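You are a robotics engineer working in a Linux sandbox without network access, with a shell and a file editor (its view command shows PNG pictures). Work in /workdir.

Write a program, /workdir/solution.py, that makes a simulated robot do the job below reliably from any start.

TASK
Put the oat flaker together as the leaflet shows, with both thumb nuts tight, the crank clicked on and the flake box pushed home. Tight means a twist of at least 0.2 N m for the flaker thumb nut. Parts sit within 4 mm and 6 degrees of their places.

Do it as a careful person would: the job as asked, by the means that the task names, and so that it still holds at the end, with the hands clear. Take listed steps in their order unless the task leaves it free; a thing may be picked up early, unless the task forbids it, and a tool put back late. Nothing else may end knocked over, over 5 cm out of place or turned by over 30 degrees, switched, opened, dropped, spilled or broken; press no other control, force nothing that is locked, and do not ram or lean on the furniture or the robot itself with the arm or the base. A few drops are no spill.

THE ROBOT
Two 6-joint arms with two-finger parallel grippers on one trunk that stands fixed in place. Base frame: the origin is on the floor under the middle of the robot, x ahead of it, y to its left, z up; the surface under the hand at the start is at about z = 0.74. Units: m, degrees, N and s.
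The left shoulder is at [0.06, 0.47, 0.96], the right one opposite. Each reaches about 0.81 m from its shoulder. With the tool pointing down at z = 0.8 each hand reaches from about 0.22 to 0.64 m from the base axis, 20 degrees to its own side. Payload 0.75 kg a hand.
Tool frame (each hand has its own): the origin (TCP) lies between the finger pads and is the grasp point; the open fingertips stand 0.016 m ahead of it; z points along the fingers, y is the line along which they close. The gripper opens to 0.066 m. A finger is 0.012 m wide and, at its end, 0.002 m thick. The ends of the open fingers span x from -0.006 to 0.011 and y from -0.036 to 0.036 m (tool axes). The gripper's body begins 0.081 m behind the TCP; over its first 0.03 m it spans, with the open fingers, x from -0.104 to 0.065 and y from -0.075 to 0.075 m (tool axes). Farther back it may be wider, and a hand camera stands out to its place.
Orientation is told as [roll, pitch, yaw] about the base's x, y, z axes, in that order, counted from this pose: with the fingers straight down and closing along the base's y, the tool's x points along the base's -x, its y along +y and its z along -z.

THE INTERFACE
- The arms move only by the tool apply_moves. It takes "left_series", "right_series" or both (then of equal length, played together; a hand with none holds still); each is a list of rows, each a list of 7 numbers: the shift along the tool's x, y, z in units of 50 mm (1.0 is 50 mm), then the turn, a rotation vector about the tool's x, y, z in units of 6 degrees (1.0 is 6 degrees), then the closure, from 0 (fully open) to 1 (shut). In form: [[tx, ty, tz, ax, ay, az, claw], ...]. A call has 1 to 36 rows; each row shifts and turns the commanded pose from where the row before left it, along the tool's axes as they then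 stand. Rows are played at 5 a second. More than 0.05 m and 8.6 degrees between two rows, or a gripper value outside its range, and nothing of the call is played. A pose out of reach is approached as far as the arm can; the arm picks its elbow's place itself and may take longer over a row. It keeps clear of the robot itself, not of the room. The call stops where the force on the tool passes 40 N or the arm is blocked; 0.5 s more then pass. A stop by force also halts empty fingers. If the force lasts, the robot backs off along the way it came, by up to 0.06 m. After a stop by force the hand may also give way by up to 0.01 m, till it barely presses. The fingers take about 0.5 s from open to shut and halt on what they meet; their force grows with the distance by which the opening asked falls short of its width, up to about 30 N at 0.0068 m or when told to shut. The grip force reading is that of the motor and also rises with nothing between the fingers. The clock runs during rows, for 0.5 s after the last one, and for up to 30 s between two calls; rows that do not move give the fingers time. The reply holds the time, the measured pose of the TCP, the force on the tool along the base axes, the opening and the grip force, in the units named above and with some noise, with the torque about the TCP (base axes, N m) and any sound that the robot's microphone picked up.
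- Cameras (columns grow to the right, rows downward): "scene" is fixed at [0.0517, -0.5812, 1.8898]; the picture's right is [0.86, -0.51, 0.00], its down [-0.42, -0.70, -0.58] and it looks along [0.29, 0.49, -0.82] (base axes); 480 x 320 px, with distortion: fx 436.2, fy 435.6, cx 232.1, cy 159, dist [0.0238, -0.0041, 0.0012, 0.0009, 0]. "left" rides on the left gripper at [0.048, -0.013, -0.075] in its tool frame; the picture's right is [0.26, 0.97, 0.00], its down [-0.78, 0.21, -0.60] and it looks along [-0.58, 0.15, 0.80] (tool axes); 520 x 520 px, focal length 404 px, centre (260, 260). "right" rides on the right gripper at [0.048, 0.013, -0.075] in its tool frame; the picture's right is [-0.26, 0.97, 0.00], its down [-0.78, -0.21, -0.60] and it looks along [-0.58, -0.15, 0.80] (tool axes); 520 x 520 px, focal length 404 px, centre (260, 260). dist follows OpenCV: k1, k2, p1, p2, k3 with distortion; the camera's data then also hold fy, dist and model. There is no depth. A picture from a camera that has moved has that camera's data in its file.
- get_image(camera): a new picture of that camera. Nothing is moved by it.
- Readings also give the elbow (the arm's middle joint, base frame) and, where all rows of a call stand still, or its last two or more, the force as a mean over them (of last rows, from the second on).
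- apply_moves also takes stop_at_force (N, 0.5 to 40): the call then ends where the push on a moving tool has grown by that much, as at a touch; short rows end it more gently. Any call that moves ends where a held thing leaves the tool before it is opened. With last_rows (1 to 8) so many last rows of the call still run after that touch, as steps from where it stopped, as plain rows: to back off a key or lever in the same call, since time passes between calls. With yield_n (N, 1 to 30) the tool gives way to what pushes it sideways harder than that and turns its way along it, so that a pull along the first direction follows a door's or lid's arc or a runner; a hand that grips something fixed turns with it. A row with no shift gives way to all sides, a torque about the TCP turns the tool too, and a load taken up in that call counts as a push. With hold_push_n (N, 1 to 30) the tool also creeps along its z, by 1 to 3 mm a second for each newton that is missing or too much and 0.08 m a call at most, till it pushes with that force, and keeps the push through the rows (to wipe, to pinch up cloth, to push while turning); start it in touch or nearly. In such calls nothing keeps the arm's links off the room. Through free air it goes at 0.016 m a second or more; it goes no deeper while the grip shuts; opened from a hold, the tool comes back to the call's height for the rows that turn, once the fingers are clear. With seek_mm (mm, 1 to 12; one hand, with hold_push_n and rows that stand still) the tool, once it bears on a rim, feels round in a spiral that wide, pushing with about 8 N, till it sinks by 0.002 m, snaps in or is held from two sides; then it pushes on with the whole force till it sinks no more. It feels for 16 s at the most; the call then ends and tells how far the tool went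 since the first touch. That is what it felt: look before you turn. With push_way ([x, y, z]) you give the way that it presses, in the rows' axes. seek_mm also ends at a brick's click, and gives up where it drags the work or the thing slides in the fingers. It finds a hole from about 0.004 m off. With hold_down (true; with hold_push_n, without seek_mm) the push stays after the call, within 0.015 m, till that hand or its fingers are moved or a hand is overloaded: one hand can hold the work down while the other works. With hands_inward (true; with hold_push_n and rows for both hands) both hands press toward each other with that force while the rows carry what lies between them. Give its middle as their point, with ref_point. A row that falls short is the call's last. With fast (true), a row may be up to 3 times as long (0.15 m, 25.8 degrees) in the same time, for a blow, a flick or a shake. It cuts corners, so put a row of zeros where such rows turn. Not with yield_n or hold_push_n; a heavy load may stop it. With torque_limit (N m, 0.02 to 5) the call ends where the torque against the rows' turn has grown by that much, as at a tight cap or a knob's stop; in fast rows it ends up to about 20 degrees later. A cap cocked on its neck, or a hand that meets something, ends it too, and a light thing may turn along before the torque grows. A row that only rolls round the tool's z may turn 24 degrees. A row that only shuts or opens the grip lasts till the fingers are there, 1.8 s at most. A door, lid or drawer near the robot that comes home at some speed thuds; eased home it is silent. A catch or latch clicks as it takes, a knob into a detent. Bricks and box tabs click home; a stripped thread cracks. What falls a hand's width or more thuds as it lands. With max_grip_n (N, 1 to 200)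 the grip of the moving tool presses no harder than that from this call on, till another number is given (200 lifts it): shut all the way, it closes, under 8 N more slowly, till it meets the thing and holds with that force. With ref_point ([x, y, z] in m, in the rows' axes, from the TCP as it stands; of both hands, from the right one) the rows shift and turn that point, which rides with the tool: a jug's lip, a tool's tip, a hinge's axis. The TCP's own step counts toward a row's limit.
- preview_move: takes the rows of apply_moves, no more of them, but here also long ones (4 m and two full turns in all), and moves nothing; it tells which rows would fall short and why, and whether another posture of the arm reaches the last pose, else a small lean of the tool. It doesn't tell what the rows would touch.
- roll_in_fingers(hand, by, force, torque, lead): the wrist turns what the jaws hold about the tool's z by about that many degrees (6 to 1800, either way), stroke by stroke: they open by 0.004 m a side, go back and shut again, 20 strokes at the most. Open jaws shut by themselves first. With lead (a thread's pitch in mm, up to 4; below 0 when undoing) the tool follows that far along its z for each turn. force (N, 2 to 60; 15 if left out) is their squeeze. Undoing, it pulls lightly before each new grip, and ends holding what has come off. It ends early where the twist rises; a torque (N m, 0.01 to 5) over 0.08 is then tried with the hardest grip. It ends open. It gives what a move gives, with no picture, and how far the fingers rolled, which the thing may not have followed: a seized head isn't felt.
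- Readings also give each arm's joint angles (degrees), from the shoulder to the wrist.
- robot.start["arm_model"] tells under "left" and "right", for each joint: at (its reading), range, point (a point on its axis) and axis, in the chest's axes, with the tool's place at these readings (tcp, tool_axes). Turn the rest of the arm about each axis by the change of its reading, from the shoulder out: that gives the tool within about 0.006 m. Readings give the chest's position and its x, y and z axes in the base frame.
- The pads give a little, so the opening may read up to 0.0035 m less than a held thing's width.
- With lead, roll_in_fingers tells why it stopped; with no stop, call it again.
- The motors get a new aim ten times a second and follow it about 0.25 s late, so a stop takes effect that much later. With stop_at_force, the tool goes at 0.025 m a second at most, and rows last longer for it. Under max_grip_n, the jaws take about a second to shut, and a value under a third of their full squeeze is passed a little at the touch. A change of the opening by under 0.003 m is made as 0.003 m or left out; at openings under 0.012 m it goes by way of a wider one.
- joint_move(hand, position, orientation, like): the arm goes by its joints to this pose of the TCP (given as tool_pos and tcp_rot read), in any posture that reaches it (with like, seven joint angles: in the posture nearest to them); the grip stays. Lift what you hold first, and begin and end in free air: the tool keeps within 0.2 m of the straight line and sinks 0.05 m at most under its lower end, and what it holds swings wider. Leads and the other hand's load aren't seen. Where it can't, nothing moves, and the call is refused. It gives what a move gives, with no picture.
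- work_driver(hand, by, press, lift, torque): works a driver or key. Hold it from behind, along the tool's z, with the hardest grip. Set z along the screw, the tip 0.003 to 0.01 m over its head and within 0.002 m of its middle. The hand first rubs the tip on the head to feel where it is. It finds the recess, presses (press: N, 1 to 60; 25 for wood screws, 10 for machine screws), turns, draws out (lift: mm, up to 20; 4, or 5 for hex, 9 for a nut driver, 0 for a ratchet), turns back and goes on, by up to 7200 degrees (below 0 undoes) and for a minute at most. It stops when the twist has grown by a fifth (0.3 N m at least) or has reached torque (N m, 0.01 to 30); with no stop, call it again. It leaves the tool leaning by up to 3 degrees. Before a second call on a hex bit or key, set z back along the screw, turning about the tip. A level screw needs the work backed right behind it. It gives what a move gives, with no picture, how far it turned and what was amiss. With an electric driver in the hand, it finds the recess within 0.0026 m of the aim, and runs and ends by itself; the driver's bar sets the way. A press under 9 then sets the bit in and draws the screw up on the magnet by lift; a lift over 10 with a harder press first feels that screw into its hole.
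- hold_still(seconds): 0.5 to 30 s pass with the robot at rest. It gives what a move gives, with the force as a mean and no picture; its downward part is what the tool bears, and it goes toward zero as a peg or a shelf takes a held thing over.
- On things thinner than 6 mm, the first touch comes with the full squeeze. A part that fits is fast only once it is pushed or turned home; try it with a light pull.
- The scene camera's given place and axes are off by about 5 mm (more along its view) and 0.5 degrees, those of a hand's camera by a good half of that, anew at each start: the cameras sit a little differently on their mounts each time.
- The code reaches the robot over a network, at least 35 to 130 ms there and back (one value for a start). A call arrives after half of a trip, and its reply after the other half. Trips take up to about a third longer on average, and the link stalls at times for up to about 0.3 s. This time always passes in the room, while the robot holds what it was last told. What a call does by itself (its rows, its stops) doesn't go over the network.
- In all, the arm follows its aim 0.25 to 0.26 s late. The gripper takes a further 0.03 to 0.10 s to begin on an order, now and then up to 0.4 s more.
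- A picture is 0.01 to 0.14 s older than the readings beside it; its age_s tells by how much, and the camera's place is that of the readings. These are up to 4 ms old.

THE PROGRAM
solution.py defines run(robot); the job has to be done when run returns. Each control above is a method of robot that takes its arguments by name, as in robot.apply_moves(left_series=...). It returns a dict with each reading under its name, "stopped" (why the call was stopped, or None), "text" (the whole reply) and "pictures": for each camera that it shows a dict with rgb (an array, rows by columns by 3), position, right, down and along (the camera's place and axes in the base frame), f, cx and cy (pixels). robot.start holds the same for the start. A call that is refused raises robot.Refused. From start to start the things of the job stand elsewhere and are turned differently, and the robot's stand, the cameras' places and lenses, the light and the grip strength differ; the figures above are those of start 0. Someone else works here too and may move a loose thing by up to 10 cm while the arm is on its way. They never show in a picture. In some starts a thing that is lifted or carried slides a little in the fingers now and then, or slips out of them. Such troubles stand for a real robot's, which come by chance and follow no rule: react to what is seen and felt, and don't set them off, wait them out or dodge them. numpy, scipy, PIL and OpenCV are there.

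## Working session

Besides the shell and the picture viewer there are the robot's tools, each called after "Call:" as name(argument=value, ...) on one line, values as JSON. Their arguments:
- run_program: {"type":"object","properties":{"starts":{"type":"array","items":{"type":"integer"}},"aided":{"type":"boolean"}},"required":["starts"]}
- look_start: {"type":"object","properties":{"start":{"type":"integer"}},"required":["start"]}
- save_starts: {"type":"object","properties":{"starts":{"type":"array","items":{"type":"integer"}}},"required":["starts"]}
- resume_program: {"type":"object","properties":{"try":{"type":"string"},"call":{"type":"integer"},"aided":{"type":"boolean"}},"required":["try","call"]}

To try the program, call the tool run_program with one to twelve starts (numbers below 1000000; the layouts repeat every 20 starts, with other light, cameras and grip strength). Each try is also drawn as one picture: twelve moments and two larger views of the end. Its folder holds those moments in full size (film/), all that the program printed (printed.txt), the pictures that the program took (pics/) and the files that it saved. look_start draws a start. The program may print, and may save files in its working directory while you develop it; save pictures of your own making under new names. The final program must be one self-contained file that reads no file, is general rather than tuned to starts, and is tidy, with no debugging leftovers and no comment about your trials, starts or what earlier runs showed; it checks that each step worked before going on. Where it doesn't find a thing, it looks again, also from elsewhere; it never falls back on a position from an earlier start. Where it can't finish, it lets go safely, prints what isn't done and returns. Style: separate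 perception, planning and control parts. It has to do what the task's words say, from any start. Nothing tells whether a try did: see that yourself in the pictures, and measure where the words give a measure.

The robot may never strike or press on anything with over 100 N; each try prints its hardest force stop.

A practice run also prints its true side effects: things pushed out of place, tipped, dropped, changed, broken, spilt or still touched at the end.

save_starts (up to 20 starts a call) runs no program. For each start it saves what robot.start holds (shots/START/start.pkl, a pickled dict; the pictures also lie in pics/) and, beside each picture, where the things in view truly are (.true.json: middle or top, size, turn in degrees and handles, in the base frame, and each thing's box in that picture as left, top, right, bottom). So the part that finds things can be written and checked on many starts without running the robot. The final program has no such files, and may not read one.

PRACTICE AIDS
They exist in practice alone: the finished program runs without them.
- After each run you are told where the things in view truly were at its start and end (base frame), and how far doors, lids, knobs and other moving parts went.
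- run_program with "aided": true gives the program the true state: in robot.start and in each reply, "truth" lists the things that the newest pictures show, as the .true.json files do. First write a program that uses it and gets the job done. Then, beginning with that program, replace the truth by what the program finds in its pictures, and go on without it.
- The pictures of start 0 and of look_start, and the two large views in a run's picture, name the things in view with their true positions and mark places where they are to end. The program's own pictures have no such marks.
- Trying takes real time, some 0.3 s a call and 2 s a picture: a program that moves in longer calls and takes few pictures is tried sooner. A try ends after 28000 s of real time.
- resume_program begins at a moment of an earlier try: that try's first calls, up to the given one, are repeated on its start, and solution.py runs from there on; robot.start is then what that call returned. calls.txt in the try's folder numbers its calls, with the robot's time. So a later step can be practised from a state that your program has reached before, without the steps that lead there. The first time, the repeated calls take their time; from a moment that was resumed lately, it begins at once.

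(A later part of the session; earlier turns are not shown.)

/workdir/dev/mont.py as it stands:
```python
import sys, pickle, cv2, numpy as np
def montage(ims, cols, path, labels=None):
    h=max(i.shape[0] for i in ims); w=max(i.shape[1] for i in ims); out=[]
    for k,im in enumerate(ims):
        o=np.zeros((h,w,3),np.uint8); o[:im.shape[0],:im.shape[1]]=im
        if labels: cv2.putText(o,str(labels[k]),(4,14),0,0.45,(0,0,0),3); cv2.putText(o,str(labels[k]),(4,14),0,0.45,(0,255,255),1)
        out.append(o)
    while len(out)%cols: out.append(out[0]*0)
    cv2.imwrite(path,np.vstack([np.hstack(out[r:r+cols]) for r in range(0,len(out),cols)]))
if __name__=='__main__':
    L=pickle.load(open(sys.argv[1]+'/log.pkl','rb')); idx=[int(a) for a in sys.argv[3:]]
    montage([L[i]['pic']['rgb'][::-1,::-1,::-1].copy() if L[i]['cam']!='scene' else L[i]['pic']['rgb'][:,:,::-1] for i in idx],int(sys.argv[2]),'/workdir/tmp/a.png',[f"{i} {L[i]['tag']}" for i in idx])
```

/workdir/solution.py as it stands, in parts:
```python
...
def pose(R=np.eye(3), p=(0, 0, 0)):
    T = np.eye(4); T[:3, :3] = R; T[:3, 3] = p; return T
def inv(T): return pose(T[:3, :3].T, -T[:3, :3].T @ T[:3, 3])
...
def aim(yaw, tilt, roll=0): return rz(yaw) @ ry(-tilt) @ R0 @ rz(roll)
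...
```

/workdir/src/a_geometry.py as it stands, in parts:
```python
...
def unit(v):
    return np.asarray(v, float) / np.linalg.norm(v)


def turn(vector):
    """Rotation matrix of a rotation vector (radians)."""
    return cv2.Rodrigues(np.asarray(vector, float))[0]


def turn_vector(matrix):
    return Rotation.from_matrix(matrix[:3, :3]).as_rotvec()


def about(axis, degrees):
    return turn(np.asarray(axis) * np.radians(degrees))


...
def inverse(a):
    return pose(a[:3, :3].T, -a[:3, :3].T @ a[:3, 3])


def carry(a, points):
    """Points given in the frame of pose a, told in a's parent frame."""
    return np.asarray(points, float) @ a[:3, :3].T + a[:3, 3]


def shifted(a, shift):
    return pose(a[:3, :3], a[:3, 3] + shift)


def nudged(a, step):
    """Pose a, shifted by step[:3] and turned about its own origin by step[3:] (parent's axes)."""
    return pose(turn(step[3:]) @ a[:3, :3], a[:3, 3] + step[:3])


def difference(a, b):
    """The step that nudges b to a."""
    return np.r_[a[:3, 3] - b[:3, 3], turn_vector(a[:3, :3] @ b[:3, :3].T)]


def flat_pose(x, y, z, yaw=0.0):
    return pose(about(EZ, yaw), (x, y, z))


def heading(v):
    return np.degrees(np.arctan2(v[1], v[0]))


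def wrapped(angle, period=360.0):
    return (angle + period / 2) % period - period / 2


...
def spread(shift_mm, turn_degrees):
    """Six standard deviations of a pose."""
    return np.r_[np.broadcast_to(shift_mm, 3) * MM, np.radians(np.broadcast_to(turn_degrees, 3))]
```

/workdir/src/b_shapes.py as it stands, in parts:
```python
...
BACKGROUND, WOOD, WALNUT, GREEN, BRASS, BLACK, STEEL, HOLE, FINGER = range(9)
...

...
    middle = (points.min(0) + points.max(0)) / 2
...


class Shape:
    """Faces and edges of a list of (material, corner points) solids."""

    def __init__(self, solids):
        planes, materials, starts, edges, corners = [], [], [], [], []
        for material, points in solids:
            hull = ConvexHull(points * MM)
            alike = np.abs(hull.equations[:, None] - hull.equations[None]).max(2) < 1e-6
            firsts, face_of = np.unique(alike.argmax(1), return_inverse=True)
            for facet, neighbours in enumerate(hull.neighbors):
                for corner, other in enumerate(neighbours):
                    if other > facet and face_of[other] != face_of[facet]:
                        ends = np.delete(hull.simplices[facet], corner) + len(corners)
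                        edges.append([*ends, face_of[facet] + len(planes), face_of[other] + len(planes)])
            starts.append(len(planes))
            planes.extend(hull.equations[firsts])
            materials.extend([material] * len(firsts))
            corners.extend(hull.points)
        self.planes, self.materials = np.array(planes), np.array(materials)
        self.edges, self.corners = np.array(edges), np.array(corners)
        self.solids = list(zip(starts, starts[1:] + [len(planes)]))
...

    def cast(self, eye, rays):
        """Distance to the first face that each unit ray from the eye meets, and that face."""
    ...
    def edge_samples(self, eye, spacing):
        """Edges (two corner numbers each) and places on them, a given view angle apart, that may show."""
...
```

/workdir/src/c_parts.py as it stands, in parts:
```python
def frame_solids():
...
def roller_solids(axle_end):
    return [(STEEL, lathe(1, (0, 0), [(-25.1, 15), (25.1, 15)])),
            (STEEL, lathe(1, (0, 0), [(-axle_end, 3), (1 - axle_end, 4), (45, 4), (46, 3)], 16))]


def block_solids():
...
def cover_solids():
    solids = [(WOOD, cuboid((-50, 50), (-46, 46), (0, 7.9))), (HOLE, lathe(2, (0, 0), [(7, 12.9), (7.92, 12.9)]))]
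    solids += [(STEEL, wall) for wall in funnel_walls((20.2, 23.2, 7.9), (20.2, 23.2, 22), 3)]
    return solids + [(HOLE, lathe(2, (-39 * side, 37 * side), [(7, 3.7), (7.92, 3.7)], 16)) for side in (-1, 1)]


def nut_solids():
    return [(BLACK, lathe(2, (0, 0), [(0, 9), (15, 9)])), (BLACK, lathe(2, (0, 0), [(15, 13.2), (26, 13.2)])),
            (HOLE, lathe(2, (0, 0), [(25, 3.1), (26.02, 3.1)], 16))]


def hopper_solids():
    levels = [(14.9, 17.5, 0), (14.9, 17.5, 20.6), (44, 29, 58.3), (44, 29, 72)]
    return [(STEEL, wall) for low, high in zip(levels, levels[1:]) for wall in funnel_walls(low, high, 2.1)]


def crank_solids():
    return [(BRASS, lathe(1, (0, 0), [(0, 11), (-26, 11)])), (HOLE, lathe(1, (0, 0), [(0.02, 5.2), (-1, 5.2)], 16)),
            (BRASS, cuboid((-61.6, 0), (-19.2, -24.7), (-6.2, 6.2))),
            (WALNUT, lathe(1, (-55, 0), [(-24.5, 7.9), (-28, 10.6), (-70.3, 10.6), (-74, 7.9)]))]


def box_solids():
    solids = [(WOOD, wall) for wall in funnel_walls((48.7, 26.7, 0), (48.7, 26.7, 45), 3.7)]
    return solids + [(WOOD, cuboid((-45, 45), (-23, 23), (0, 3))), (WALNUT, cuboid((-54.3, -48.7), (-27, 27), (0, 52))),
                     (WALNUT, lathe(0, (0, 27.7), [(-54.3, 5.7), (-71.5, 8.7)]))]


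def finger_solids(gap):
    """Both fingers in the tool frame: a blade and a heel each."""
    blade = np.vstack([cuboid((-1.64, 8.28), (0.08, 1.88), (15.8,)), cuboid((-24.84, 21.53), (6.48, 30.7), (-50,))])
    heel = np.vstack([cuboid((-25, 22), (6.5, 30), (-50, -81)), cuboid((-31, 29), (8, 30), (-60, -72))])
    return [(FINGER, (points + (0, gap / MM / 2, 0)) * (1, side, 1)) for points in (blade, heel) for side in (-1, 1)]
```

```bash
cd /workdir && cat > src/0_header.py <<'E'
"""Puts the oat flaker together with two soft arms, guided by the hand cameras.

The parts are found by matching their shapes to the pictures. The same matching calibrates
the arms, measures how a part lies in the fingers and checks that it sits in its place.
"""

import itertools
from collections import namedtuple
from functools import cached_property

import cv2
import numpy as np
from numpy.lib.stride_tricks import sliding_window_view
from scipy.optimize import least_squares
from scipy.spatial import ConvexHull
from scipy.spatial.transform import Rotation

E
cat > src/d_chain.py <<'E'
# ======================================================================================
# Kinematics
# ======================================================================================

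class Chain:
    """An arm of waist, shoulder, elbow and a roll-pitch-roll wrist. Angles are in radians."""

    MOVING = [0, 1, 3, 4, 5, 6]
    AXES = (EZ, EY, EY, EX, EY, EX)
    TOOL_AXES = np.array([-EZ, EY, EX]).T

    def __init__(self, model, chest):
        self.shoulder, elbow, wrist, tcp = np.array([*model["point"][1::2], model["tcp"]]) + chest
        self.lengths = np.linalg.norm([elbow - self.shoulder, wrist - elbow, tcp - wrist], axis=1)
        axes = Rotation.from_matrix(np.transpose(model["tool_axes"])).as_matrix()
        joints = self.solve(pose(axes, tcp), np.sign(model["at"][5]))
        self.signs = np.sign((self.jacobian(joints, tcp)[3:].T * np.array(model["axis"])[self.MOVING]).sum(1))
        self.zero = joints - self.signs * np.radians(model["at"])[self.MOVING]
        self.low, self.high = np.sort([self.from_readings(ends) for ends in np.transpose(model["range"])], axis=0)

    def from_readings(self, degrees):
        return self.zero + self.signs * np.radians(degrees)[self.MOVING]

    def links(self, joints):
        """The frame that follows each joint, and last the tool's."""
        rotation, position, frames = np.eye(3), self.shoulder, []
        upper_arm, forearm, hand = self.lengths
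        for axis, angle, length in zip(self.AXES, joints, (0, upper_arm, forearm, 0, 0, hand)):
            rotation = rotation @ turn(axis * angle)
            frames.append(pose(rotation, position))
            position = position + rotation[:, 0] * length
        return frames + [pose(rotation @ self.TOOL_AXES, position)]

    def tool(self, joints):
        return self.links(joints)[-1]

    def jacobian(self, joints, point):
        frames = np.array(self.links(joints)[:6])
        axes = np.einsum("nij,nj->ni", frames[:, :3, :3], self.AXES)
        return np.c_[np.cross(axes, point - frames[:, :3, 3]), axes].T

    def solve(self, tool, bend=1):
        """Joints for a tool pose, with the wrist bent down (1) or up (-1); None if out of reach."""
        upper_arm, forearm, hand = self.lengths
        x, y, z = tool[:3, 3] - hand * tool[:3, 2] - self.shoulder
        cosine = (x * x + y * y + z * z - upper_arm ** 2 - forearm ** 2) / (2 * upper_arm * forearm)
        if abs(cosine) >= 1:
            return None
        waist, elbow = np.arctan2(y, x), np.arccos(cosine)
        shoulder = np.arctan2(-z, np.hypot(x, y)) - np.arctan2(forearm * np.sin(elbow), upper_arm + forearm * cosine)
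        wrist = (turn(EZ * waist) @ turn(EY * (shoulder + elbow))).T @ tool[:3, :3] @ self.TOOL_AXES.T
        return np.array([waist, shoulder, elbow, np.arctan2(bend * wrist[1, 0], -bend * wrist[2, 0]),
                         bend * np.arccos(np.clip(wrist[0, 0], -1, 1)),
                         np.arctan2(bend * wrist[0, 1], bend * wrist[0, 2])])

    def margin(self, joints):
        """Degrees left before a joint's stop, a straight elbow or a straight wrist."""
        if joints is None:
            return -np.inf
        room = np.degrees(np.minimum(joints - self.low, self.high - joints)).min()
        return min(room, (np.degrees(joints[2]) - 20) / 2, np.degrees(abs(joints[4])) - 10)


E
cat > src/e_perception.py <<'E'
# ======================================================================================
# Perception
# ======================================================================================

# Material, share of a picture, and mean and spread of its tones, counted from the fingers' black.
PALETTE = [
    (BACKGROUND, 8, (-0.07, 0.22, 1.40), (0.020, 0.035, 0.35)),
    (BACKGROUND, 8, (0.01, 0.26, 1.40), (0.016, 0.030, 0.35)),
    (BACKGROUND, 1, (0.00, 0.25, 1.00), (0.200, 0.300, 0.80)),
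    (WOOD, 3, (0.06, 0.46, 1.05), (0.024, 0.065, 0.45)),
    (WALNUT, 2, (0.19, 0.23, 0.55), (0.035, 0.055, 0.40)),
    (GREEN, 3, (-0.23, 0.16, 0.43), (0.070, 0.040, 0.35)),
    (BRASS, 2, (-0.20, 1.10, 0.90), (0.080, 0.200, 0.35)),
    (BLACK, 2, (0.01, -0.02, 0.15), (0.025, 0.055, 0.28)),
    (STEEL, 2, (0.02, 0.12, 0.90), (0.020, 0.090, 0.35)),
]
TELLING = (WOOD, WALNUT, GREEN, BRASS, BLACK)
DIRECTIONS = 8
SEARCH_BORDER = 90

Outline = namedtuple("Outline", "points pixels normals weights sides")
Sighting = namedtuple("Sighting", "place firmness quality support")


def tones(rgb):
    """Redness (which shadows leave alone), yellowness and brightness."""
    red, green, blue = np.moveaxis(np.log(cv2.GaussianBlur(rgb.astype(np.float32), (0, 0), 1) + 8), -1, 0)
    return np.dstack([red - 1.47 * green + 0.47 * blue, 1.15 * green - blue, green])


def sample(image, pixels, how=cv2.INTER_LINEAR):
    return cv2.remap(image, pixels.astype(np.float32), None, how)


def firmness(deviations, axes=np.eye(3)):
    """Inverse covariance of a pose whose six standard deviations lie along the given axes."""
    both = np.kron(np.eye(2), axes[:3, :3])
    return both @ np.diag(deviations ** -2.0) @ both.T


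class Picture:
    """A hand camera's picture, prepared for matching shapes to it."""

    def __init__(self, shot, camera, black, fingers=None):
        self.camera, self.fingers = camera, [fingers] if fingers else []
        self.rgb, self.black = shot["rgb"], black
        self.focal, self.centre = shot["f"], np.array([shot["cx"], shot["cy"]]) - 0.5
        self.size = np.array(self.rgb.shape[1::-1])
        self.hidden = self.silhouette(self.fingers)
        self.clear = 1.0 - cv2.dilate(self.hidden, np.ones((9, 9))).astype(np.float32)
        red, green, blue = np.moveaxis(cv2.GaussianBlur(self.rgb.astype(np.float32), (0, 0), 0.7), -1, 0)
        channels = np.dstack([(red + green + blue) / 3, 2 * (red - green), 1.5 * (green - blue)])
        self.slopes = cv2.Sobel(channels, -1, 1, 0) / 8, cv2.Sobel(channels, -1, 0, 1) / 8
        self.level = channels[..., 0] + 12

    @cached_property
    def likeness(self):
        """For each material, how likely each pixel is to show it."""
        colours = tones(self.rgb) - np.float32(self.black)
        odds = np.zeros((FINGER + 1, *self.level.shape), np.float32)
        for material, share, mean, deviation in PALETTE:
            scaled = (colours - np.float32(mean)) / np.float32(deviation)
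            odds[material] += share / np.prod(deviation) * (1 + np.einsum("ijk,ijk->ij", scaled, scaled) / 5) ** -4
        return odds / odds.sum(0)

    @cached_property
    def evidence(self):
        """Half-size maps for searching: edges by direction, then materials; zero where nothing shows."""
        maps = []
        for angle in np.arange(DIRECTIONS) * np.pi / DIRECTIONS:
            slope = cv2.addWeighted(self.slopes[0], np.cos(angle), self.slopes[1], np.sin(angle), 0)
            maps.append(np.sqrt(np.einsum("ijk,ijk->ij", slope, slope)) / self.level)
        edges = np.maximum(0, maps - 2 * np.roll(maps, DIRECTIONS // 2, axis=0)) ** 2
        maps = [cv2.dilate(edge / (edge + 0.04 ** 2), np.ones((4, 4))) - 0.3 for edge in edges]
        maps += list(self.likeness - 0.4)
        return np.pad([cv2.pyrDown(one * self.clear) for one in maps], [(0, 0)] + [(SEARCH_BORDER,) * 2] * 2)

    def pixels(self, points):
        local = carry(inverse(self.camera), points)
        return local[..., :2] / np.maximum(local[..., 2:], 0.003) * self.focal + self.centre

    def on_level(self, pixels, height):
        """The points at a given height that show at these pixels."""
        rays = np.insert((pixels - self.centre) / self.focal, 2, 1, axis=-1) @ self.camera[:3, :3].T
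        return self.camera[:3, 3] + rays * (height - self.camera[2, 3]) / np.minimum(rays[..., 2:], -1e-3)

    def silhouette(self, bodies):
        mask = np.zeros(self.rgb.shape[:2], np.uint8)
        for shape, place in bodies:
            for _, points in shape.recipe:
                points = carry(place, points * MM)
                if carry(inverse(self.camera), points)[:, 2].min() > 0.003:
                    cv2.fillConvexPoly(mask, cv2.convexHull(np.round(self.pixels(points)).astype(np.int32)), 1)
        return mask

    def outline(self, shape, place, others=(), spacing=4):
        """Points on those edges of a shape that should show, and the materials on both sides of each."""
        eye = self.camera[:3, 3]
        a, b, share = shape.edge_samples(carry(inverse(place), eye), spacing / self.focal)
        points = shape.corners[a] * share[:, None] + shape.corners[b] * (1 - share[:, None])
        rays = carry(place, points) - eye
        ranges = np.linalg.norm(rays, axis=1)
        across = np.cross(rays, (shape.corners[a] - shape.corners[b]) @ place[:3, :3].T)
        across /= np.linalg.norm(across, axis=1)[:, None]
        rays = np.vstack([rays / ranges[:, None] + across * side / self.focal for side in (-0.7, 0.7, 0)])
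        depths, materials, facings = np.full(len(rays), 9.0), np.zeros(len(rays), int), np.zeros_like(rays)
        for body, where in [(shape, place), *others]:
            distance, face = body.cast(carry(inverse(where), eye), rays @ where[:3, :3])
            nearer = distance < depths
            depths[nearer], materials[nearer] = distance[nearer], body.materials[face[nearer]]
            facings[nearer] = body.planes[face[nearer], :3] @ where[:3, :3].T
        depths, materials, facings = depths.reshape(3, -1), materials.reshape(3, -1), facings.reshape(3, -1, 3)
        weights = np.select([materials[0] != materials[1], (facings[0] * facings[1]).sum(1) < 0.9,
                             np.abs(depths[0] - depths[1]) > 0.004], [1.0, 0.6, 0.3], 0.0)
        normals = across @ self.camera[:3, :2]
        normals /= np.linalg.norm(normals, axis=1)[:, None]
        shows = (weights > 0) & (depths[2] > ranges - 0.3 * MM)
        return Outline(points[shows], self.pixels(carry(place, points[shows])), normals[shows], weights[shows],
                       materials[:2, shows].T)

    def usable(self, outline):
        """The part of an outline that lies in the picture and off the fingers' own edges."""
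        inside = ((outline.pixels > 5) & (outline.pixels < self.size - 6)).all(1)
        column, row = np.round(outline.pixels[inside]).astype(int).T
        rim = cv2.morphologyEx(self.hidden, cv2.MORPH_GRADIENT, np.ones((7, 7)))
        return Outline(*(field[inside][rim[row, column] == 0] for field in outline))

    def crossings(self, outline, reach):
        """Offsets (pixels) along each normal of an outline, and how much each looks like that edge."""
        steps = np.arange(-reach - 2.5, reach + 2.51, 0.5)
        normals = outline.normals[:, None].astype(np.float32)
        tangents = normals[..., ::-1] * np.float32((1, -1))
        lines = outline.pixels[:, None] + normals * steps[:, None]
        right, down = (sum(sample(slope, lines + tangents * aside, cv2.INTER_CUBIC) for aside in (-1.5, 0, 1.5)) / 3
                       for slope in self.slopes)
        across, along = (np.linalg.norm(right * way[..., :1] + down * way[..., 1:], axis=2)
                         for way in (normals, tangents))
        before, middle, after = across[:, 4:-6], across[:, 5:-5], across[:, 6:-4]
        contrast = (np.maximum(0, across - 2 * along) / (sample(self.level, lines) + 1))[:, 5:-5] ** 2
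        strength = (middle > before) * (middle >= after) * contrast / (contrast + 0.025 ** 2)
        plain = ~np.isin(outline.sides, (STEEL, HOLE, FINGER)).any(1)
        for material in np.intersect1d(outline.sides, TELLING):
            likeness = sample(self.likeness[material], lines)
            for side, seen in enumerate((likeness[:, :-10], likeness[:, 10:])):
                here, there = outline.sides[:, side] == material, outline.sides[:, 1 - side] == material
                strength[here] *= np.minimum(1, 0.25 + 1.5 * seen[here])
                strength[there & ~here & plain] *= np.minimum(1, 1.75 - 1.5 * seen[there & ~here & plain])
        return steps[5:-5] + np.clip((before - after) / (4 * (before + after - 2 * middle) - 1e-9), -1, 1), strength

    def sensitivity(self, points, normals, place):
        """How far points of a shape move along their normals (pixels) as its pose is nudged."""
        arms = points @ place[:3, :3].T
        local = carry(inverse(self.camera), arms + place[:3, 3])
        pull = np.c_[normals, -(normals * local[:, :2]).sum(1) / local[:, 2]] * self.focal / local[:, 2:]
        pull = pull @ self.camera[:3, :3].T
        return np.c_[pull, np.cross(arms, pull)]

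    def slide(self, shape, place, prior, others, reach):
        """Slides a shape's outline over the picture; gives the best score and the pose that goes with it."""
        outline = self.outline(shape, place, others, 6)
        radius = int(min(reach, SEARCH_BORDER - 2) / 2)
        direction = np.round(np.arctan2(*outline.normals.T[::-1]) / np.pi * DIRECTIONS).astype(int) % DIRECTIONS
        probes = [(direction, outline.pixels, outline.weights)]
        border = outline.sides[:, 0] != outline.sides[:, 1]
        for materials, way in zip(outline.sides.T, (-4, 4)):
            weights = np.isin(materials, TELLING) * 0.5 + (materials == STEEL) * 0.3
            probes += [(DIRECTIONS + materials, outline.pixels + way * outline.normals, weights * outline.weights),
                       (DIRECTIONS + materials, outline.pixels - way * outline.normals, -weights * border)]
        channels, pixels, weights = (np.concatenate(field) for field in zip(*probes))
        windows = sliding_window_view(self.evidence, (2 * radius + 1,) * 2, axis=(1, 2))
        corners = np.round(pixels / 2).astype(int) + SEARCH_BORDER - radius
        used = (weights != 0) & ((corners >= 0) & (corners < windows.shape[2:0:-1])).all(1)
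        if not used.any():
            return 0.0, place
        scores = np.tensordot(np.float32(weights[used]), windows[channels[used], corners[used, 1], corners[used, 0]], 1)
        row, column = np.unravel_index(scores.argmax(), scores.shape)
        motion = self.sensitivity(np.tile(outline.points.mean(0), (2, 1)), np.eye(2), place)[:, :3]
        shift = np.linalg.solve(motion.T @ motion + prior[:3, :3] / 100, motion.T @ [column - radius, row - radius] * 2)
        return scores.max(), shifted(place, shift)

    def fit(self, shape, place, guess, prior, others=(), widths=(4, 2.5, 1.5, 1)):
        """Draws a shape from a pose onto the picture's edges; the prior ties it to the guess."""
        for width in widths:
            outline = self.usable(self.outline(shape, place, [*others, *self.fingers]))
            if len(outline.points) < 10:
                return Sighting(place, np.zeros((6, 6)), 0.0, 0.0)
            offsets, strengths = self.crossings(outline, 3 * width)
            for _ in range(5):
                moved = ((self.pixels(carry(place, outline.points)) - outline.pixels) * outline.normals).sum(1)
                gaps = offsets - moved[:, None]
                matches = strengths * np.exp(-0.5 * (gaps / width) ** 2)
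                total = matches.sum(1) + 1e-9
                motion = self.sensitivity(outline.points, outline.normals, place)
                weighted = motion.T * outline.weights * total / (total + 0.15) / (2 * width) ** 2
                pull = weighted @ ((matches * gaps).sum(1) / total) + prior @ difference(guess, place)
                place = nudged(place, np.linalg.solve(weighted @ motion + prior, pull))
        support = matches.max(1) @ outline.weights
        return Sighting(place, weighted @ motion, support / outline.weights.sum(), support)

    def track(self, shape, guess, prior, others=()):
        """The best match of a shape near where it is thought to be."""
        doubt = np.sqrt(np.linalg.eigvalsh(np.linalg.inv(prior)[:3, :3]).max())
        reach = 2.5 * doubt * self.focal / np.linalg.norm(carry(guess, shape.middle) - self.camera[:3, 3])
        _, slid = self.slide(shape, guess, prior, others, reach)
        return max(self.fit(shape, guess, guess, prior, others, (2.5, 1.5, 1)),
                   self.fit(shape, slid, guess, prior, others, (5, 3.5, 2.5, 1.5, 1)), key=merit)

    def patches(self, shape, height, allowed, count=3):
        """Points at the given height where the picture has most of a shape's colours."""
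        materials = np.setdiff1d(shape.materials, [HOLE, STEEL] if np.isin(shape.materials, TELLING).any() else [])
        weight = (self.likeness[materials].sum(0) * self.clear)[::4, ::4]
        grid = np.dstack(np.meshgrid(np.arange(0, self.size[0], 4), np.arange(0, self.size[1], 4)))
        points = self.on_level(grid, height)
        radius = shape.radius * self.focal / np.linalg.norm(self.on_level(self.centre, height) - self.camera[:3, 3])
        weight = cv2.GaussianBlur(weight, (0, 0), radius / 10) * allowed(points)
        found = []
        while len(found) < count and weight.max() > 0.04:
            found.append(points[np.unravel_index(weight.argmax(), weight.shape)])
            weight[np.linalg.norm(points - found[-1], axis=2) < 0.8 * shape.radius] = 0
        return found

    def search(self, shape, lies, prior, allowed, others=()):
        """Matches of a shape that lies in one of the given ways at an unknown spot, the best first."""
        found = []
        for spot in self.patches(shape, carry(lies[0], shape.middle)[2], allowed):
            reach = 0.8 * shape.radius * self.focal / np.linalg.norm(spot - self.camera[:3, 3])
            guesses = [shifted(lie, (spot - carry(lie, shape.middle)) * (1, 1, 0)) for lie in lies]
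            found += sorted((self.slide(shape, guess, prior, others, reach) for guess in guesses),
                            key=lambda match: -match[0])[:3]
        best = [place for score, place in sorted(found, key=lambda match: -match[0])[:5] if score > 0]
        return sorted((self.fit(shape, place, place, prior, others, (6, 4, 2.5, 1.5, 1)) for place in best),
                      key=merit, reverse=True)


def merit(sighting):
    """Edge points that were found, less a share of those that were looked for."""
    return sighting.support * (1 - 0.3 / max(sighting.quality, 0.01))


E
python - <<'E'
import re
p='/workdir/src/b_shapes.py'; s=open(p).read()
s=s.replace("""        self.balls = []
        for _, points in solids:
            middle = (points.min(0) + points.max(0)) / 2
            self.balls.append((middle * MM, np.linalg.norm(points - middle, axis=1).max() * MM))
""","""        self.recipe = solids
        self.balls = [ball_around(points * MM) for _, points in solids]
        self.middle, self.radius = ball_around(self.corners)
""").replace('''class Shape:''','''def ball_around(points):
    middle = (points.min(0) + points.max(0)) / 2
    return middle, np.linalg.norm(points - middle, axis=1).max()


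class Shape:''')
open(p,'w').write(s)
E
cat > build.py <<'E'
import sys,glob,re
def source(final=False,extra=()):
    s=''.join(open(f).read().rstrip('\n')+'\n\n\n' for f in sorted(glob.glob('/workdir/src/*.py')))
    s=re.sub(r'\n{4,}','\n\n\n',s).rstrip('\n')+'\n'
    if final: return ''.join(l for l in s.splitlines(True) if '#DBG' not in l)
    return s+''.join('\n\n'+open(f).read() for f in extra)
if __name__=='__main__':
    final='final' in sys.argv
    open('/workdir/solution.py','w').write(source(final,[] if final else [f'/workdir/dev/{a}.py' for a in sys.argv[1:]]+['/workdir/dev/debug.py']))
E
cat > dev/lib.py <<'E'
import os; os.environ['OPENBLAS_NUM_THREADS']='1'
import sys,pickle,json,time,glob
for _f in sorted(glob.glob('/workdir/src/*.py')): exec(compile(open(_f).read(),_f,'exec'))
from mont import montage
np.set_printoptions(precision=2,suppress=True,linewidth=200)
def overlay(pic,items,k=1.0):
    im=cv2.resize((255*(pic.rgb[:,:,::-1]/255.)**.75).astype('uint8'),None,fx=k,fy=k,interpolation=cv2.INTER_CUBIC if k>1 else cv2.INTER_AREA)
    for i,(sh,T) in enumerate(items):
        S=pic.usable(pic.outline(sh,T,items[:i]+items[i+1:]+pic.fingers,4/k))
        for u,w in zip(S.pixels,S.weights): cv2.circle(im,tuple(np.round(((u+.5)*k-.5)*16).astype(int)),10,(0,0,255) if w==1 else (255,0,0),-1,cv2.LINE_AA,4)
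    return im[::-1,::-1].copy()
E
cat > dev/t1.py <<'E'
from lib import *
SH={k:Shape(v) for k,v in dict(frame=frame_solids(),short=roller_solids(46),long=roller_solids(76),block=block_solids(),cover=cover_solids(),nut=nut_solids(),hopper=hopper_solids(),crank=crank_solids(),box=box_solids()).items()}
PER=dict(frame=180,short=180,long=360,block=180,cover=180,nut=1,hopper=180,crank=360,box=360)
mounts=pickle.load(open('/workdir/tmp/mounts.pkl','rb')); D=pickle.load(open('/workdir/tmp/starts.pkl','rb'))
fing=Shape(finger_solids(.066)); R={}
for (st,s),d in D.items():
    if st%2: continue
    shot=pickle.load(open(f'/workdir/shots/{st}/start.pkl','rb'))['pictures'][s]
    t0=time.time(); pic=Picture(shot,d['cam'],None,(fing,d['cam']@inverse(mounts[st,s]))); pic.black=np.median(tones(pic.rgb)[pic.hidden>0],0); t1=time.time(); pic.evidence; t2=time.time()
    for n in (['block','cover','hopper','box'] if s=='left' else ['frame','short','long','nut','crank']):
        Ts=[T for (m,_),T in d['things'].items() if m==n]; t3=time.time()
        r=pic.search(SH[n],[flat_pose(0,0,Ts[0][2,3]-.0015,y-PER[n]/2) for y in np.arange(0,PER[n],12)],firmness(spread((50,50,2),(.5,.5,10))),lambda p:(p[...,0]<.72)&(p[...,0]>.2)&(abs(p[...,1])<.7))
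        if not r: R.setdefault(n,[]).append(f'{st}:none'); continue
        e=min((difference(r[0].place,T) for T in Ts),key=lambda e:np.linalg.norm(e[:3])); far=[x for x in r if np.linalg.norm(x.place[:3,3]-r[0].place[:3,3])>.008]
        R.setdefault(n,[]).append(f"{st}: {np.linalg.norm(e[:3])*1000:.1f}mm {wrapped(np.degrees(e[5]),PER[n]):.1f}d q{r[0].quality:.2f} s{r[0].support:.0f} (next {far[0].quality if far else 0:.2f}) {time.time()-t3:.1f}s")
print(t1-t0,t2-t1)
for n,v in R.items(): print(n,' | '.join(v))
E
cd dev && python t1.py
```

```text
0.007746696472167969 0.06792688369750977
block 0: 1.5mm -0.1d q0.54 s36 (next 0.47) 0.1s | 2: 1.8mm -0.1d q0.56 s32 (next 0.48) 0.1s | 4: 1.7mm -0.3d q0.45 s34 (next 0.48) 0.1s | 6: 1.7mm 0.3d q0.59 s31 (next 0.50) 0.1s | 8: 1.1mm -0.1d q0.64 s49 (next 0.56) 0.1s | 10: 1.8mm 1.0d q0.56 s30 (next 0.52) 0.1s | 12: 2.0mm -0.0d q0.53 s32 (next 0.44) 0.1s | 14: 1.2mm -0.0d q0.63 s50 (next 0.44) 0.1s | 16: 1.4mm 0.5d q0.62 s43 (next 0.53) 0.1s | 18: 2.0mm 0.1d q0.55 s40 (next 0.52) 0.1s
cover 0: 0.9mm 0.2d q0.74 s181 (next 0.00) 0.2s | 2: 1.0mm 0.0d q0.64 s132 (next 0.28) 0.2s | 4: 1.6mm -0.4d q0.61 s141 (next 0.00) 0.2s | 6: 1.7mm -0.0d q0.74 s191 (next 0.00) 0.2s | 8: 1.7mm 0.4d q0.66 s166 (next 0.00) 0.2s | 10: 1.1mm 0.4d q0.71 s145 (next 0.00) 0.2s | 12: 1.9mm 0.1d q0.60 s130 (next 0.31) 0.2s | 14: 0.6mm -0.4d q0.71 s179 (next 0.00) 0.2s | 16: 0.8mm 0.4d q0.69 s187 (next 0.00) 0.2s | 18: 1.3mm -0.1d q0.73 s191 (next 0.00) 0.2s
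hopper 0: 3.1mm 0.3d q0.62 s125 (next 0.16) 0.2s | 2: 4.1mm 0.5d q0.66 s110 (next 0.19) 0.2s | 4: 4.2mm -0.2d q0.57 s117 (next 0.00) 0.2s | 6: 4.3mm 0.3d q0.66 s136 (next 0.37) 0.2s | 8: 3.6mm 0.5d q0.64 s136 (next 0.00) 0.2s | 10: 4.2mm 0.7d q0.65 s112 (next 0.00) 0.2s | 12: 4.1mm 0.4d q0.63 s118 (next 0.42) 0.2s | 14: 3.3mm -0.1d q0.65 s135 (next 0.00) 0.2s | 16: 3.4mm 0.7d q0.61 s130 (next 0.00) 0.3s | 18: 5.6mm 0.7d q0.64 s128 (next 0.00) 0.2s
box 0: 1.4mm 0.1d q0.66 s102 (next 0.17) 0.3s | 2: 2.5mm -0.4d q0.55 s46 (next 0.28) 0.2s | 4: 0.5mm -0.5d q0.50 s82 (next 0.00) 0.2s | 6: 1.5mm -0.3d q0.68 s111 (next 0.00) 0.3s | 8: 104.8mm -89.8d q0.25 s55 (next 0.20) 0.3s | 10: 1.5mm 0.4d q0.59 s88 (next 0.00) 0.2s | 12: 2.2mm -0.3d q0.50 s50 (next 0.21) 0.2s | 14: 0.6mm -0.6d q0.69 s152 (next 0.00) 0.3s | 16: 0.8mm 0.3d q0.65 s112 (next 0.20) 0.3s | 18: 2.3mm -0.3d q0.64 s60 (next 0.21) 0.3s
frame 0: 2.3mm -0.1d q0.69 s223 (next 0.00) 0.6s | 2: 5.3mm 0.1d q0.57 s25 (next 0.12) 0.4s | 4: 2.9mm -0.0d q0.70 s205 (next 0.17) 0.6s | 6: 3.0mm -0.1d q0.67 s155 (next 0.18) 0.6s | 8: 1.2mm 0.2d q0.64 s219 (next 0.15) 0.6s | 10: 4.3mm 0.1d q0.58 s90 (next 0.13) 0.6s | 12: 2.9mm -0.1d q0.67 s189 (next 0.00) 0.6s | 14: 2.7mm -0.4d q0.61 s108 (next 0.00) 0.5s | 16: 3.0mm -0.1d q0.68 s216 (next 0.25) 0.6s | 18: 2.9mm 0.0d q0.67 s201 (next 0.22) 0.6s
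short 0: 63.9mm -0.0d q0.65 s31 (next 0.46) 0.1s | 2: 64.0mm -0.1d q0.70 s44 (next 0.71) 0.1s | 4: 64.0mm -0.3d q0.69 s45 (next 0.62) 0.1s | 6: 1.6mm 0.7d q0.68 s38 (next 0.65) 0.1s | 8: 2.2mm 0.8d q0.71 s38 (next 0.72) 0.1s | 10: 1.5mm -0.4d q0.68 s38 (next 0.62) 0.1s | 12: 319.2mm -81.6d q0.32 s13 (next 0.31) 0.1s | 14: 331.2mm -85.2d q0.35 s13 (next 0.00) 0.1s | 16: 63.9mm 0.1d q0.58 s33 (next 0.52) 0.1s | 18: 2.6mm -0.2d q0.46 s25 (next 0.48) 0.1s
long 0: 1.1mm -0.5d q0.62 s31 (next 0.51) 0.1s | 2: 1.6mm -0.5d q0.73 s57 (next 0.39) 0.1s | 4: 0.9mm -0.6d q0.75 s59 (next 0.38) 0.1s | 6: 2.0mm 0.7d q0.73 s44 (next 0.40) 0.1s | 8: 294.6mm -93.2d q0.43 s19 (next 0.34) 0.1s | 10: 66.1mm 0.4d q0.54 s34 (next 0.48) 0.1s | 12: 304.2mm 90.6d q0.41 s10 (next 0.32) 0.1s | 14: 269.0mm -83.7d q0.39 s14 (next 0.40) 0.1s | 16: 1.6mm -0.3d q0.60 s36 (next 0.41) 0.1s | 18: 67.2mm -0.2d q0.49 s26 (next 0.45) 0.1s
nut 0: 2.0mm -0.0d q0.72 s25 (next 0.70) 0.0s | 2: 1.6mm 0.3d q0.77 s30 (next 0.78) 0.0s | 4: 1.7mm -0.0d q0.74 s30 (next 0.00) 0.0s | 6: 1.5mm -0.0d q0.79 s29 (next 0.79) 0.0s | 8: 8.4mm -0.4d q0.00 s0 (next 0.00) 0.0s | 10: 2.3mm 0.4d q0.76 s21 (next 0.66) 0.0s | 12: 1.7mm -0.4d q0.77 s27 (next 0.70) 0.0s | 14: 1.5mm 0.2d q0.77 s23 (next 0.60) 0.0s | 16: 1.6mm -0.4d q0.86 s29 (next 0.80) 0.0s | 18: 1.6mm 0.5d q0.77 s24 (next 0.59) 0.0s
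crank 0: 2.3mm -0.4d q0.63 s67 (next 0.00) 0.1s | 2: 0.7mm -0.4d q0.72 s82 (next 0.00) 0.1s | 4: 2.0mm -0.5d q0.67 s76 (next 0.00) 0.2s | 6: 2.2mm -0.1d q0.69 s71 (next 0.00) 0.1s | 8: 2.0mm 0.6d q0.74 s42 (next 0.42) 0.1s | 10: 2.4mm -0.5d q0.68 s74 (next 0.00) 0.2s | 12: 1.7mm 0.1d q0.75 s71 (next 0.00) 0.1s | 14: 1.2mm -0.2d q0.68 s67 (next 0.22) 0.1s | 16: 2.2mm 0.1d q0.54 s51 (next 0.20) 0.1s | 18: 1.8mm 0.5d q0.73 s70 (next 0.00) 0.1s
```

```bash
cd /workdir
cat > src/g_control.py <<'E'
# ======================================================================================
# Control
# ======================================================================================

FULL_GAP = 0.066


class Trouble(Exception):
    """A step did not work out."""


class Arm:
    def __init__(self, robot, side):
        self.robot, self.side = robot, side
        model = robot.start["arm_model"][side]
        self.chain = Chain(model, robot.start["chest position"])
        self.offsets = np.zeros(6)
        self.note(robot.start)
        self.aim, self.claw = self.joints, 0.0

    def note(self, reply):
        rotation = Rotation.from_euler("xyz", reply[self.side + "_tcp_rot"], degrees=True).as_matrix() @ TOOL_DOWN
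        self.bend = 1 if reply[self.side + "_joint angles"][5] >= 0 else -1
        self.joints = self.chain.solve(pose(rotation, reply[self.side + "_tool_pos"]), self.bend)
        self.gap = reply[self.side + "_finger_gap"]
        self.reply = reply

    def play(self, aims, **options):
        poses = [self.chain.tool(aim) for aim in [self.aim, *aims]]
        steps = [inverse(a) @ b for a, b in zip(poses, poses[1:])]
        rows = [[*map(float, np.r_[step[:3, 3] / 0.05, np.degrees(turn_vector(step)) / 6, self.claw])] for step in steps]
        self.note(self.robot.apply_moves(**{self.side + "_series": rows}, **options))
        self.aim = aims[-1]
E
echo "" > dev/debug.py
cat > dev/x1.py <<'E'
import pickle
def run(robot):
    log=[]
    a=Arm(robot,'right'); shot=robot.start['pictures']['right']
    print({k:v for k,v in shot.items() if k!='rgb'})
    print(np.degrees(a.joints),np.degrees(a.chain.from_readings(robot.start['right_joint angles'])),np.degrees(a.chain.low),np.degrees(a.chain.high),a.chain.lengths)
    P=[.42,-.03,.93]; a.note(robot.joint_move(hand='right',position=P,orientation=[0,-15,0])); a.aim=a.chain.solve(pose(about(EY,-15)@TOOL_DOWN,P)); q0=a.aim.copy()
    def rec(tag): log.append((tag,a.reply['t'],a.aim-q0,a.joints-q0,a.reply['right_ft_force']))
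    rec('jm')
    for d in np.r_[np.arange(0,2,.1),np.arange(2,-2,-.1),np.arange(-2,.5,.1)]:
        a.play([q0+np.radians(d)]); rec('stair')
    for d in (3,-3,0,.5,0,-.5,-1.5,-1):
        a.play([q0+np.radians(d)*.7]); rec('step')
        for s in (.5,.5,2,6): a.note(robot.hold_still(seconds=s)); rec('hold')
    pickle.dump(log,open('log.pkl','wb'))
E
python build.py x1
```

```text
(no output)
```

Call:
run_program(starts=[15,9,17], aided=true)

```text
start 15: the program crashed; ended at 78 s after 92 calls; force stops 0; side effects: none; picture: runs/008_start15/film.png
truly, at the start (base frame, m): short-axle roller middle [0.551, -0.14, 0.759], turned -147.0 degrees; long-axle roller middle [0.484, -0.144, 0.759], turned 147.0 degrees; bearing block middle [0.339, 0.341, 0.758], turned -90.0 degrees; bearing block middle [0.338, 0.406, 0.758], turned -90.0 degrees; flaker cover middle [0.433, 0.363, 0.755], turned -90.0 degrees; hopper middle [0.538, 0.352, 0.78], turned 0.0 degrees; flake box middle [0.446, 0.461, 0.77], turned -90.0 degrees; flaker thumb nut middle [0.373, -0.2, 0.757], turned -100.0 degrees; flaker thumb nut middle [0.319, -0.191, 0.757], turned -100.0 degrees; crank middle [0.378, -0.127, 0.755], turned 170.0 degrees; oat flaker frame middle [0.475, 0.13, 0.817], turned -90.0 degrees; flaker parts tray middle [0.438, 0.401, 0.745], turned -90.0 degrees; flaker fittings tray middle [0.437, -0.151, 0.745], turned -100.0 degrees; flaker leaflet middle [0.731, 0.148, 0.873], turned -86.0 degrees
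truly, at the end (base frame, m): short-axle roller middle [0.551, -0.14, 0.759], turned -147.0 degrees; long-axle roller middle [0.484, -0.144, 0.759], turned 147.0 degrees; bearing block middle [0.339, 0.341, 0.758], turned -90.0 degrees; bearing block middle [0.338, 0.406, 0.758], turned -90.0 degrees; flaker cover middle [0.433, 0.363, 0.755], turned -90.0 degrees; hopper middle [0.538, 0.352, 0.78], turned 0.0 degrees; flake box middle [0.446, 0.461, 0.77], turned -90.0 degrees; flaker thumb nut middle [0.373, -0.2, 0.757], turned -100.0 degrees; flaker thumb nut middle [0.319, -0.191, 0.757], turned -100.0 degrees; crank middle [0.378, -0.127, 0.755], turned 170.0 degrees; flaker fittings tray middle [0.437, -0.151, 0.745], turned -100.0 degrees; oat flaker frame middle [0.475, 0.13, 0.817], turned -90.0 degrees; flaker parts tray middle [0.438, 0.401, 0.745], turned -90.0 degrees; flaker leaflet middle [0.731, 0.148, 0.873], turned -86.0 degrees
{'position': array([0.3059, 0.0137, 1.0577]), 'right': array([ 0.2524,  0.9675, -0.0172]), 'down': array([ 0.7824, -0.1935,  0.592 ]), 'along': array([ 0.5694, -0.1628, -0.8058]), 'f': 404.0, 'cx': 260.0, 'cy': 260.0, 'age_s': 0.034}
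[ 5.81021052e+01 -2.88578695e+01  1.42689362e+01  3.11599707e-02
  1.05670167e+02  5.79055259e+01] [ 5.81070581e+01 -2.89075596e+01  1.44505103e+01  5.68679796e-02
  1.05537819e+02  5.79422550e+01] [-174.99294186 -182.80755957   -9.14948968 -175.04313202 -105.06218085
 -174.95774498] [175.00705814  -8.80755957 166.85051032 174.95686798 125.93781915
 175.04225502] [0.30587898 0.30002303 0.1997351 ]
Traceback (most recent call last):
  File "solution.py", line 607, in run
    a.play([q0+np.radians(d)*.7]); rec('step')
    ~~~~~~^^^^^^^^^^^^^^^^^^^^^^^
  File "solution.py", line 591, in play
    self.note(self.robot.apply_moves(**{self.side + "_series": rows}, **options))
              ~~~~~~~~~~~~~~~~~~~~~~^^^^^^^^^^^^^^^^^^^^^^^^^^^^^^^^^^^^^^^^^^^^
Refused: row 1 steps farther than a row can; nothing moved

start 9: the program crashed; ended at 81 s after 92 calls; force stops 0; side effects: none; picture: runs/008_start9/film.png
truly, at the start (base frame, m): short-axle roller middle [0.641, -0.31, 0.759], turned -154.0 degrees; long-axle roller middle [0.574, -0.307, 0.759], turned 141.0 degrees; bearing block middle [0.425, 0.156, 0.758], turned -90.0 degrees; bearing block middle [0.425, 0.221, 0.758], turned -90.0 degrees; flaker cover middle [0.52, 0.178, 0.755], turned -90.0 degrees; hopper middle [0.625, 0.165, 0.78], turned 0.0 degrees; flake box middle [0.533, 0.276, 0.77], turned -90.0 degrees; flaker thumb nut middle [0.457, -0.351, 0.757], turned -106.0 degrees; flaker thumb nut middle [0.404, -0.336, 0.757], turned -106.0 degrees; crank middle [0.47, -0.279, 0.755], turned 164.0 degrees; oat flaker frame middle [0.575, -0.02, 0.817], turned -90.0 degrees; flaker fittings tray middle [0.527, -0.309, 0.745], turned -106.0 degrees; flaker parts tray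 middle [0.525, 0.216, 0.745], turned -90.0 degrees
truly, at the end (base frame, m): short-axle roller middle [0.641, -0.31, 0.759], turned -154.0 degrees; long-axle roller middle [0.574, -0.307, 0.759], turned 141.0 degrees; bearing block middle [0.425, 0.156, 0.758], turned -90.0 degrees; bearing block middle [0.425, 0.221, 0.758], turned -90.0 degrees; flaker cover middle [0.52, 0.178, 0.755], turned -90.0 degrees; hopper middle [0.625, 0.165, 0.78], turned 0.0 degrees; flake box middle [0.533, 0.276, 0.77], turned -90.0 degrees; flaker thumb nut middle [0.457, -0.351, 0.757], turned -106.0 degrees; flaker thumb nut middle [0.404, -0.336, 0.757], turned -106.0 degrees; crank middle [0.47, -0.279, 0.755], turned 164.0 degrees; oat flaker frame middle [0.575, -0.02, 0.817], turned -90.0 degrees; flaker parts tray middle [0.525, 0.216, 0.745], turned -90.0 degrees; flaker fittings tray middle [0.527, -0.309, 0.745], turned -106.0 degrees; flaker leaflet middle [0.841, -0.002, 0.873], turned -88.0 degrees
{'position': array([ 0.2847, -0.1048,  1.0602]), 'right': array([ 0.2531,  0.9673, -0.0146]), 'down': array([ 0.7832, -0.196 ,  0.5901]), 'along': array([ 0.568 , -0.1608, -0.8071]), 'f': 404.0, 'cx': 260.0, 'cy': 260.0, 'age_s': 0.039}
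[ 52.22887613 -60.6906615   68.62823004   0.10460734  82.90459035
  52.01205026] [ 52.21087619 -60.68180198  68.59861483   0.15783247  82.96056153
  52.05928415] [-174.98912381 -182.78180198   -9.20138517 -175.04216753 -105.03943847
 -174.94071585] [175.01087619  -8.78180198 166.79861483 174.95783247 125.96056153
 175.05928415] [0.30588138 0.29996215 0.19972428]
Traceback (most recent call last):
  File "solution.py", line 607, in run
    a.play([q0+np.radians(d)*.7]); rec('step')
    ~~~~~~^^^^^^^^^^^^^^^^^^^^^^^
  File "solution.py", line 591, in play
    self.note(self.robot.apply_moves(**{self.side + "_series": rows}, **options))
              ~~~~~~~~~~~~~~~~~~~~~~^^^^^^^^^^^^^^^^^^^^^^^^^^^^^^^^^^^^^^^^^^^^
Refused: row 1 steps farther than a row can; nothing moved

start 17: the program crashed; ended at 80 s after 92 calls; force stops 0; side effects: none; picture: runs/008_start17/film.png
truly, at the start (base frame, m): short-axle roller middle [0.633, -0.237, 0.759], turned -141.0 degrees; long-axle roller middle [0.567, -0.248, 0.759], turned 154.0 degrees; bearing block middle [0.455, 0.394, 0.758], turned -100.0 degrees; bearing block middle [0.466, 0.458, 0.758], turned -100.0 degrees; flaker cover middle [0.552, 0.399, 0.755], turned -100.0 degrees; hopper middle [0.653, 0.369, 0.78], turned -10.0 degrees; flake box middle [0.582, 0.493, 0.77], turned -100.0 degrees; flaker thumb nut middle [0.463, -0.318, 0.757], turned -93.0 degrees; flaker thumb nut middle [0.408, -0.314, 0.757], turned -93.0 degrees; crank middle [0.46, -0.244, 0.755], turned 177.0 degrees; oat flaker frame middle [0.575, 0.08, 0.817], turned -90.0 degrees; flaker fittings tray middle [0.522, -0.261, 0.745], turned -93.0 degrees; flaker parts tray middle [0.564, 0.436, 0.745],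 turned -100.0 degrees
truly, at the end (base frame, m): short-axle roller middle [0.633, -0.237, 0.759], turned -141.0 degrees; long-axle roller middle [0.567, -0.248, 0.759], turned 154.0 degrees; bearing block middle [0.455, 0.394, 0.758], turned -100.0 degrees; bearing block middle [0.466, 0.458, 0.758], turned -100.0 degrees; flaker cover middle [0.552, 0.399, 0.755], turned -100.0 degrees; hopper middle [0.653, 0.369, 0.78], turned -10.0 degrees; flake box middle [0.582, 0.493, 0.77], turned -100.0 degrees; flaker thumb nut middle [0.463, -0.318, 0.757], turned -93.0 degrees; crank middle [0.46, -0.244, 0.755], turned 177.0 degrees; oat flaker frame middle [0.575, 0.08, 0.817], turned -90.0 degrees; flaker fittings tray middle [0.522, -0.261, 0.745], turned -93.0 degrees; flaker parts tray middle [0.564, 0.436, 0.745], turned -100.0 degrees; flaker leaflet middle [0.837, 0.01, 0.873], turned -102.0 degrees
{'position': array([ 0.3044, -0.0149,  1.0583]), 'right': array([ 0.251 ,  0.9679, -0.0164]), 'down': array([ 0.7823, -0.1929,  0.5923]), 'along': array([ 0.5701, -0.1615, -0.8055]), 'f': 404.0, 'cx': 260.0, 'cy': 260.0, 'age_s': 0.053}
[ 5.66325052e+01 -4.01558698e+01  3.50964135e+01 -2.75459575e-02
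  9.60024473e+01  5.63263594e+01] [ 5.66081300e+01 -4.01826329e+01  3.51938168e+01  6.40915156e-02
  9.59627088e+01  5.63482417e+01] [-174.99187    -182.78263292   -9.2061832  -175.03590848 -105.03729122
 -174.95175826] [175.00813     -8.78263292 166.7938168  174.96409152 125.96270878
 175.04824174] [0.3058676  0.29998618 0.19972729]
Traceback (most recent call last):
  File "solution.py", line 607, in run
    a.play([q0+np.radians(d)*.7]); rec('step')
    ~~~~~~^^^^^^^^^^^^^^^^^^^^^^^
  File "solution.py", line 591, in play
    self.note(self.robot.apply_moves(**{self.side + "_series": rows}, **options))
              ~~~~~~~~~~~~~~~~~~~~~~^^^^^^^^^^^^^^^^^^^^^^^^^^^^^^^^^^^^^^^^^^^^
Refused: row 1 steps farther than a row can; nothing moved
```

```bash
cd /workdir && python - <<'E'
p='/workdir/src/d_chain.py'; s=open(p).read()
s=s.replace('''        joints = self.solve(pose(axes, tcp), np.sign(model["at"][5]))
''','''        outward = unit((wrist - self.shoulder) * (1, 1, 0))
        upper, lower = (np.arctan2(-link[2], link @ outward) for link in (elbow - self.shoulder, wrist - elbow))
        joints = self.with_wrist(np.radians(heading(outward)), upper, lower - upper, axes, np.sign(model["at"][5]))
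''').replace('''        wrist = (turn(EZ * waist) @ turn(EY * (shoulder + elbow))).T @ tool[:3, :3] @ self.TOOL_AXES.T
''','''        return self.with_wrist(waist, shoulder, elbow, tool, bend)

    def with_wrist(self, waist, shoulder, elbow, tool, bend):
        wrist = (turn(EZ * waist) @ turn(EY * (shoulder + elbow))).T @ tool[:3, :3] @ self.TOOL_AXES.T
''').replace('''    def margin(self''','''    def polished(self, joints, tool):
        """Coarsely read joints, made to agree with a finely read tool pose."""
        weights = 1 / spread(0.1, 0.03)
        motion = self.jacobian(joints, tool[:3, 3]) * weights[:, None]
        miss = difference(tool, self.tool(joints)) * weights
        return joints + np.linalg.solve(motion.T @ motion + np.eye(6) / np.radians(1) ** 2, motion.T @ miss)

    def margin(self''')
open(p,'w').write(s)
p='/workdir/dev/x1.py'; s=open(p).read()
s=s.replace("(3,-3,0,.5,0,-.5,-1.5,-1)","(3,0,-3,0,.5,0,-.5,-1.5,-1)").replace("    print(","    (")
open(p,'w').write(s)
E
python build.py x1
```

```text
(no output)
```

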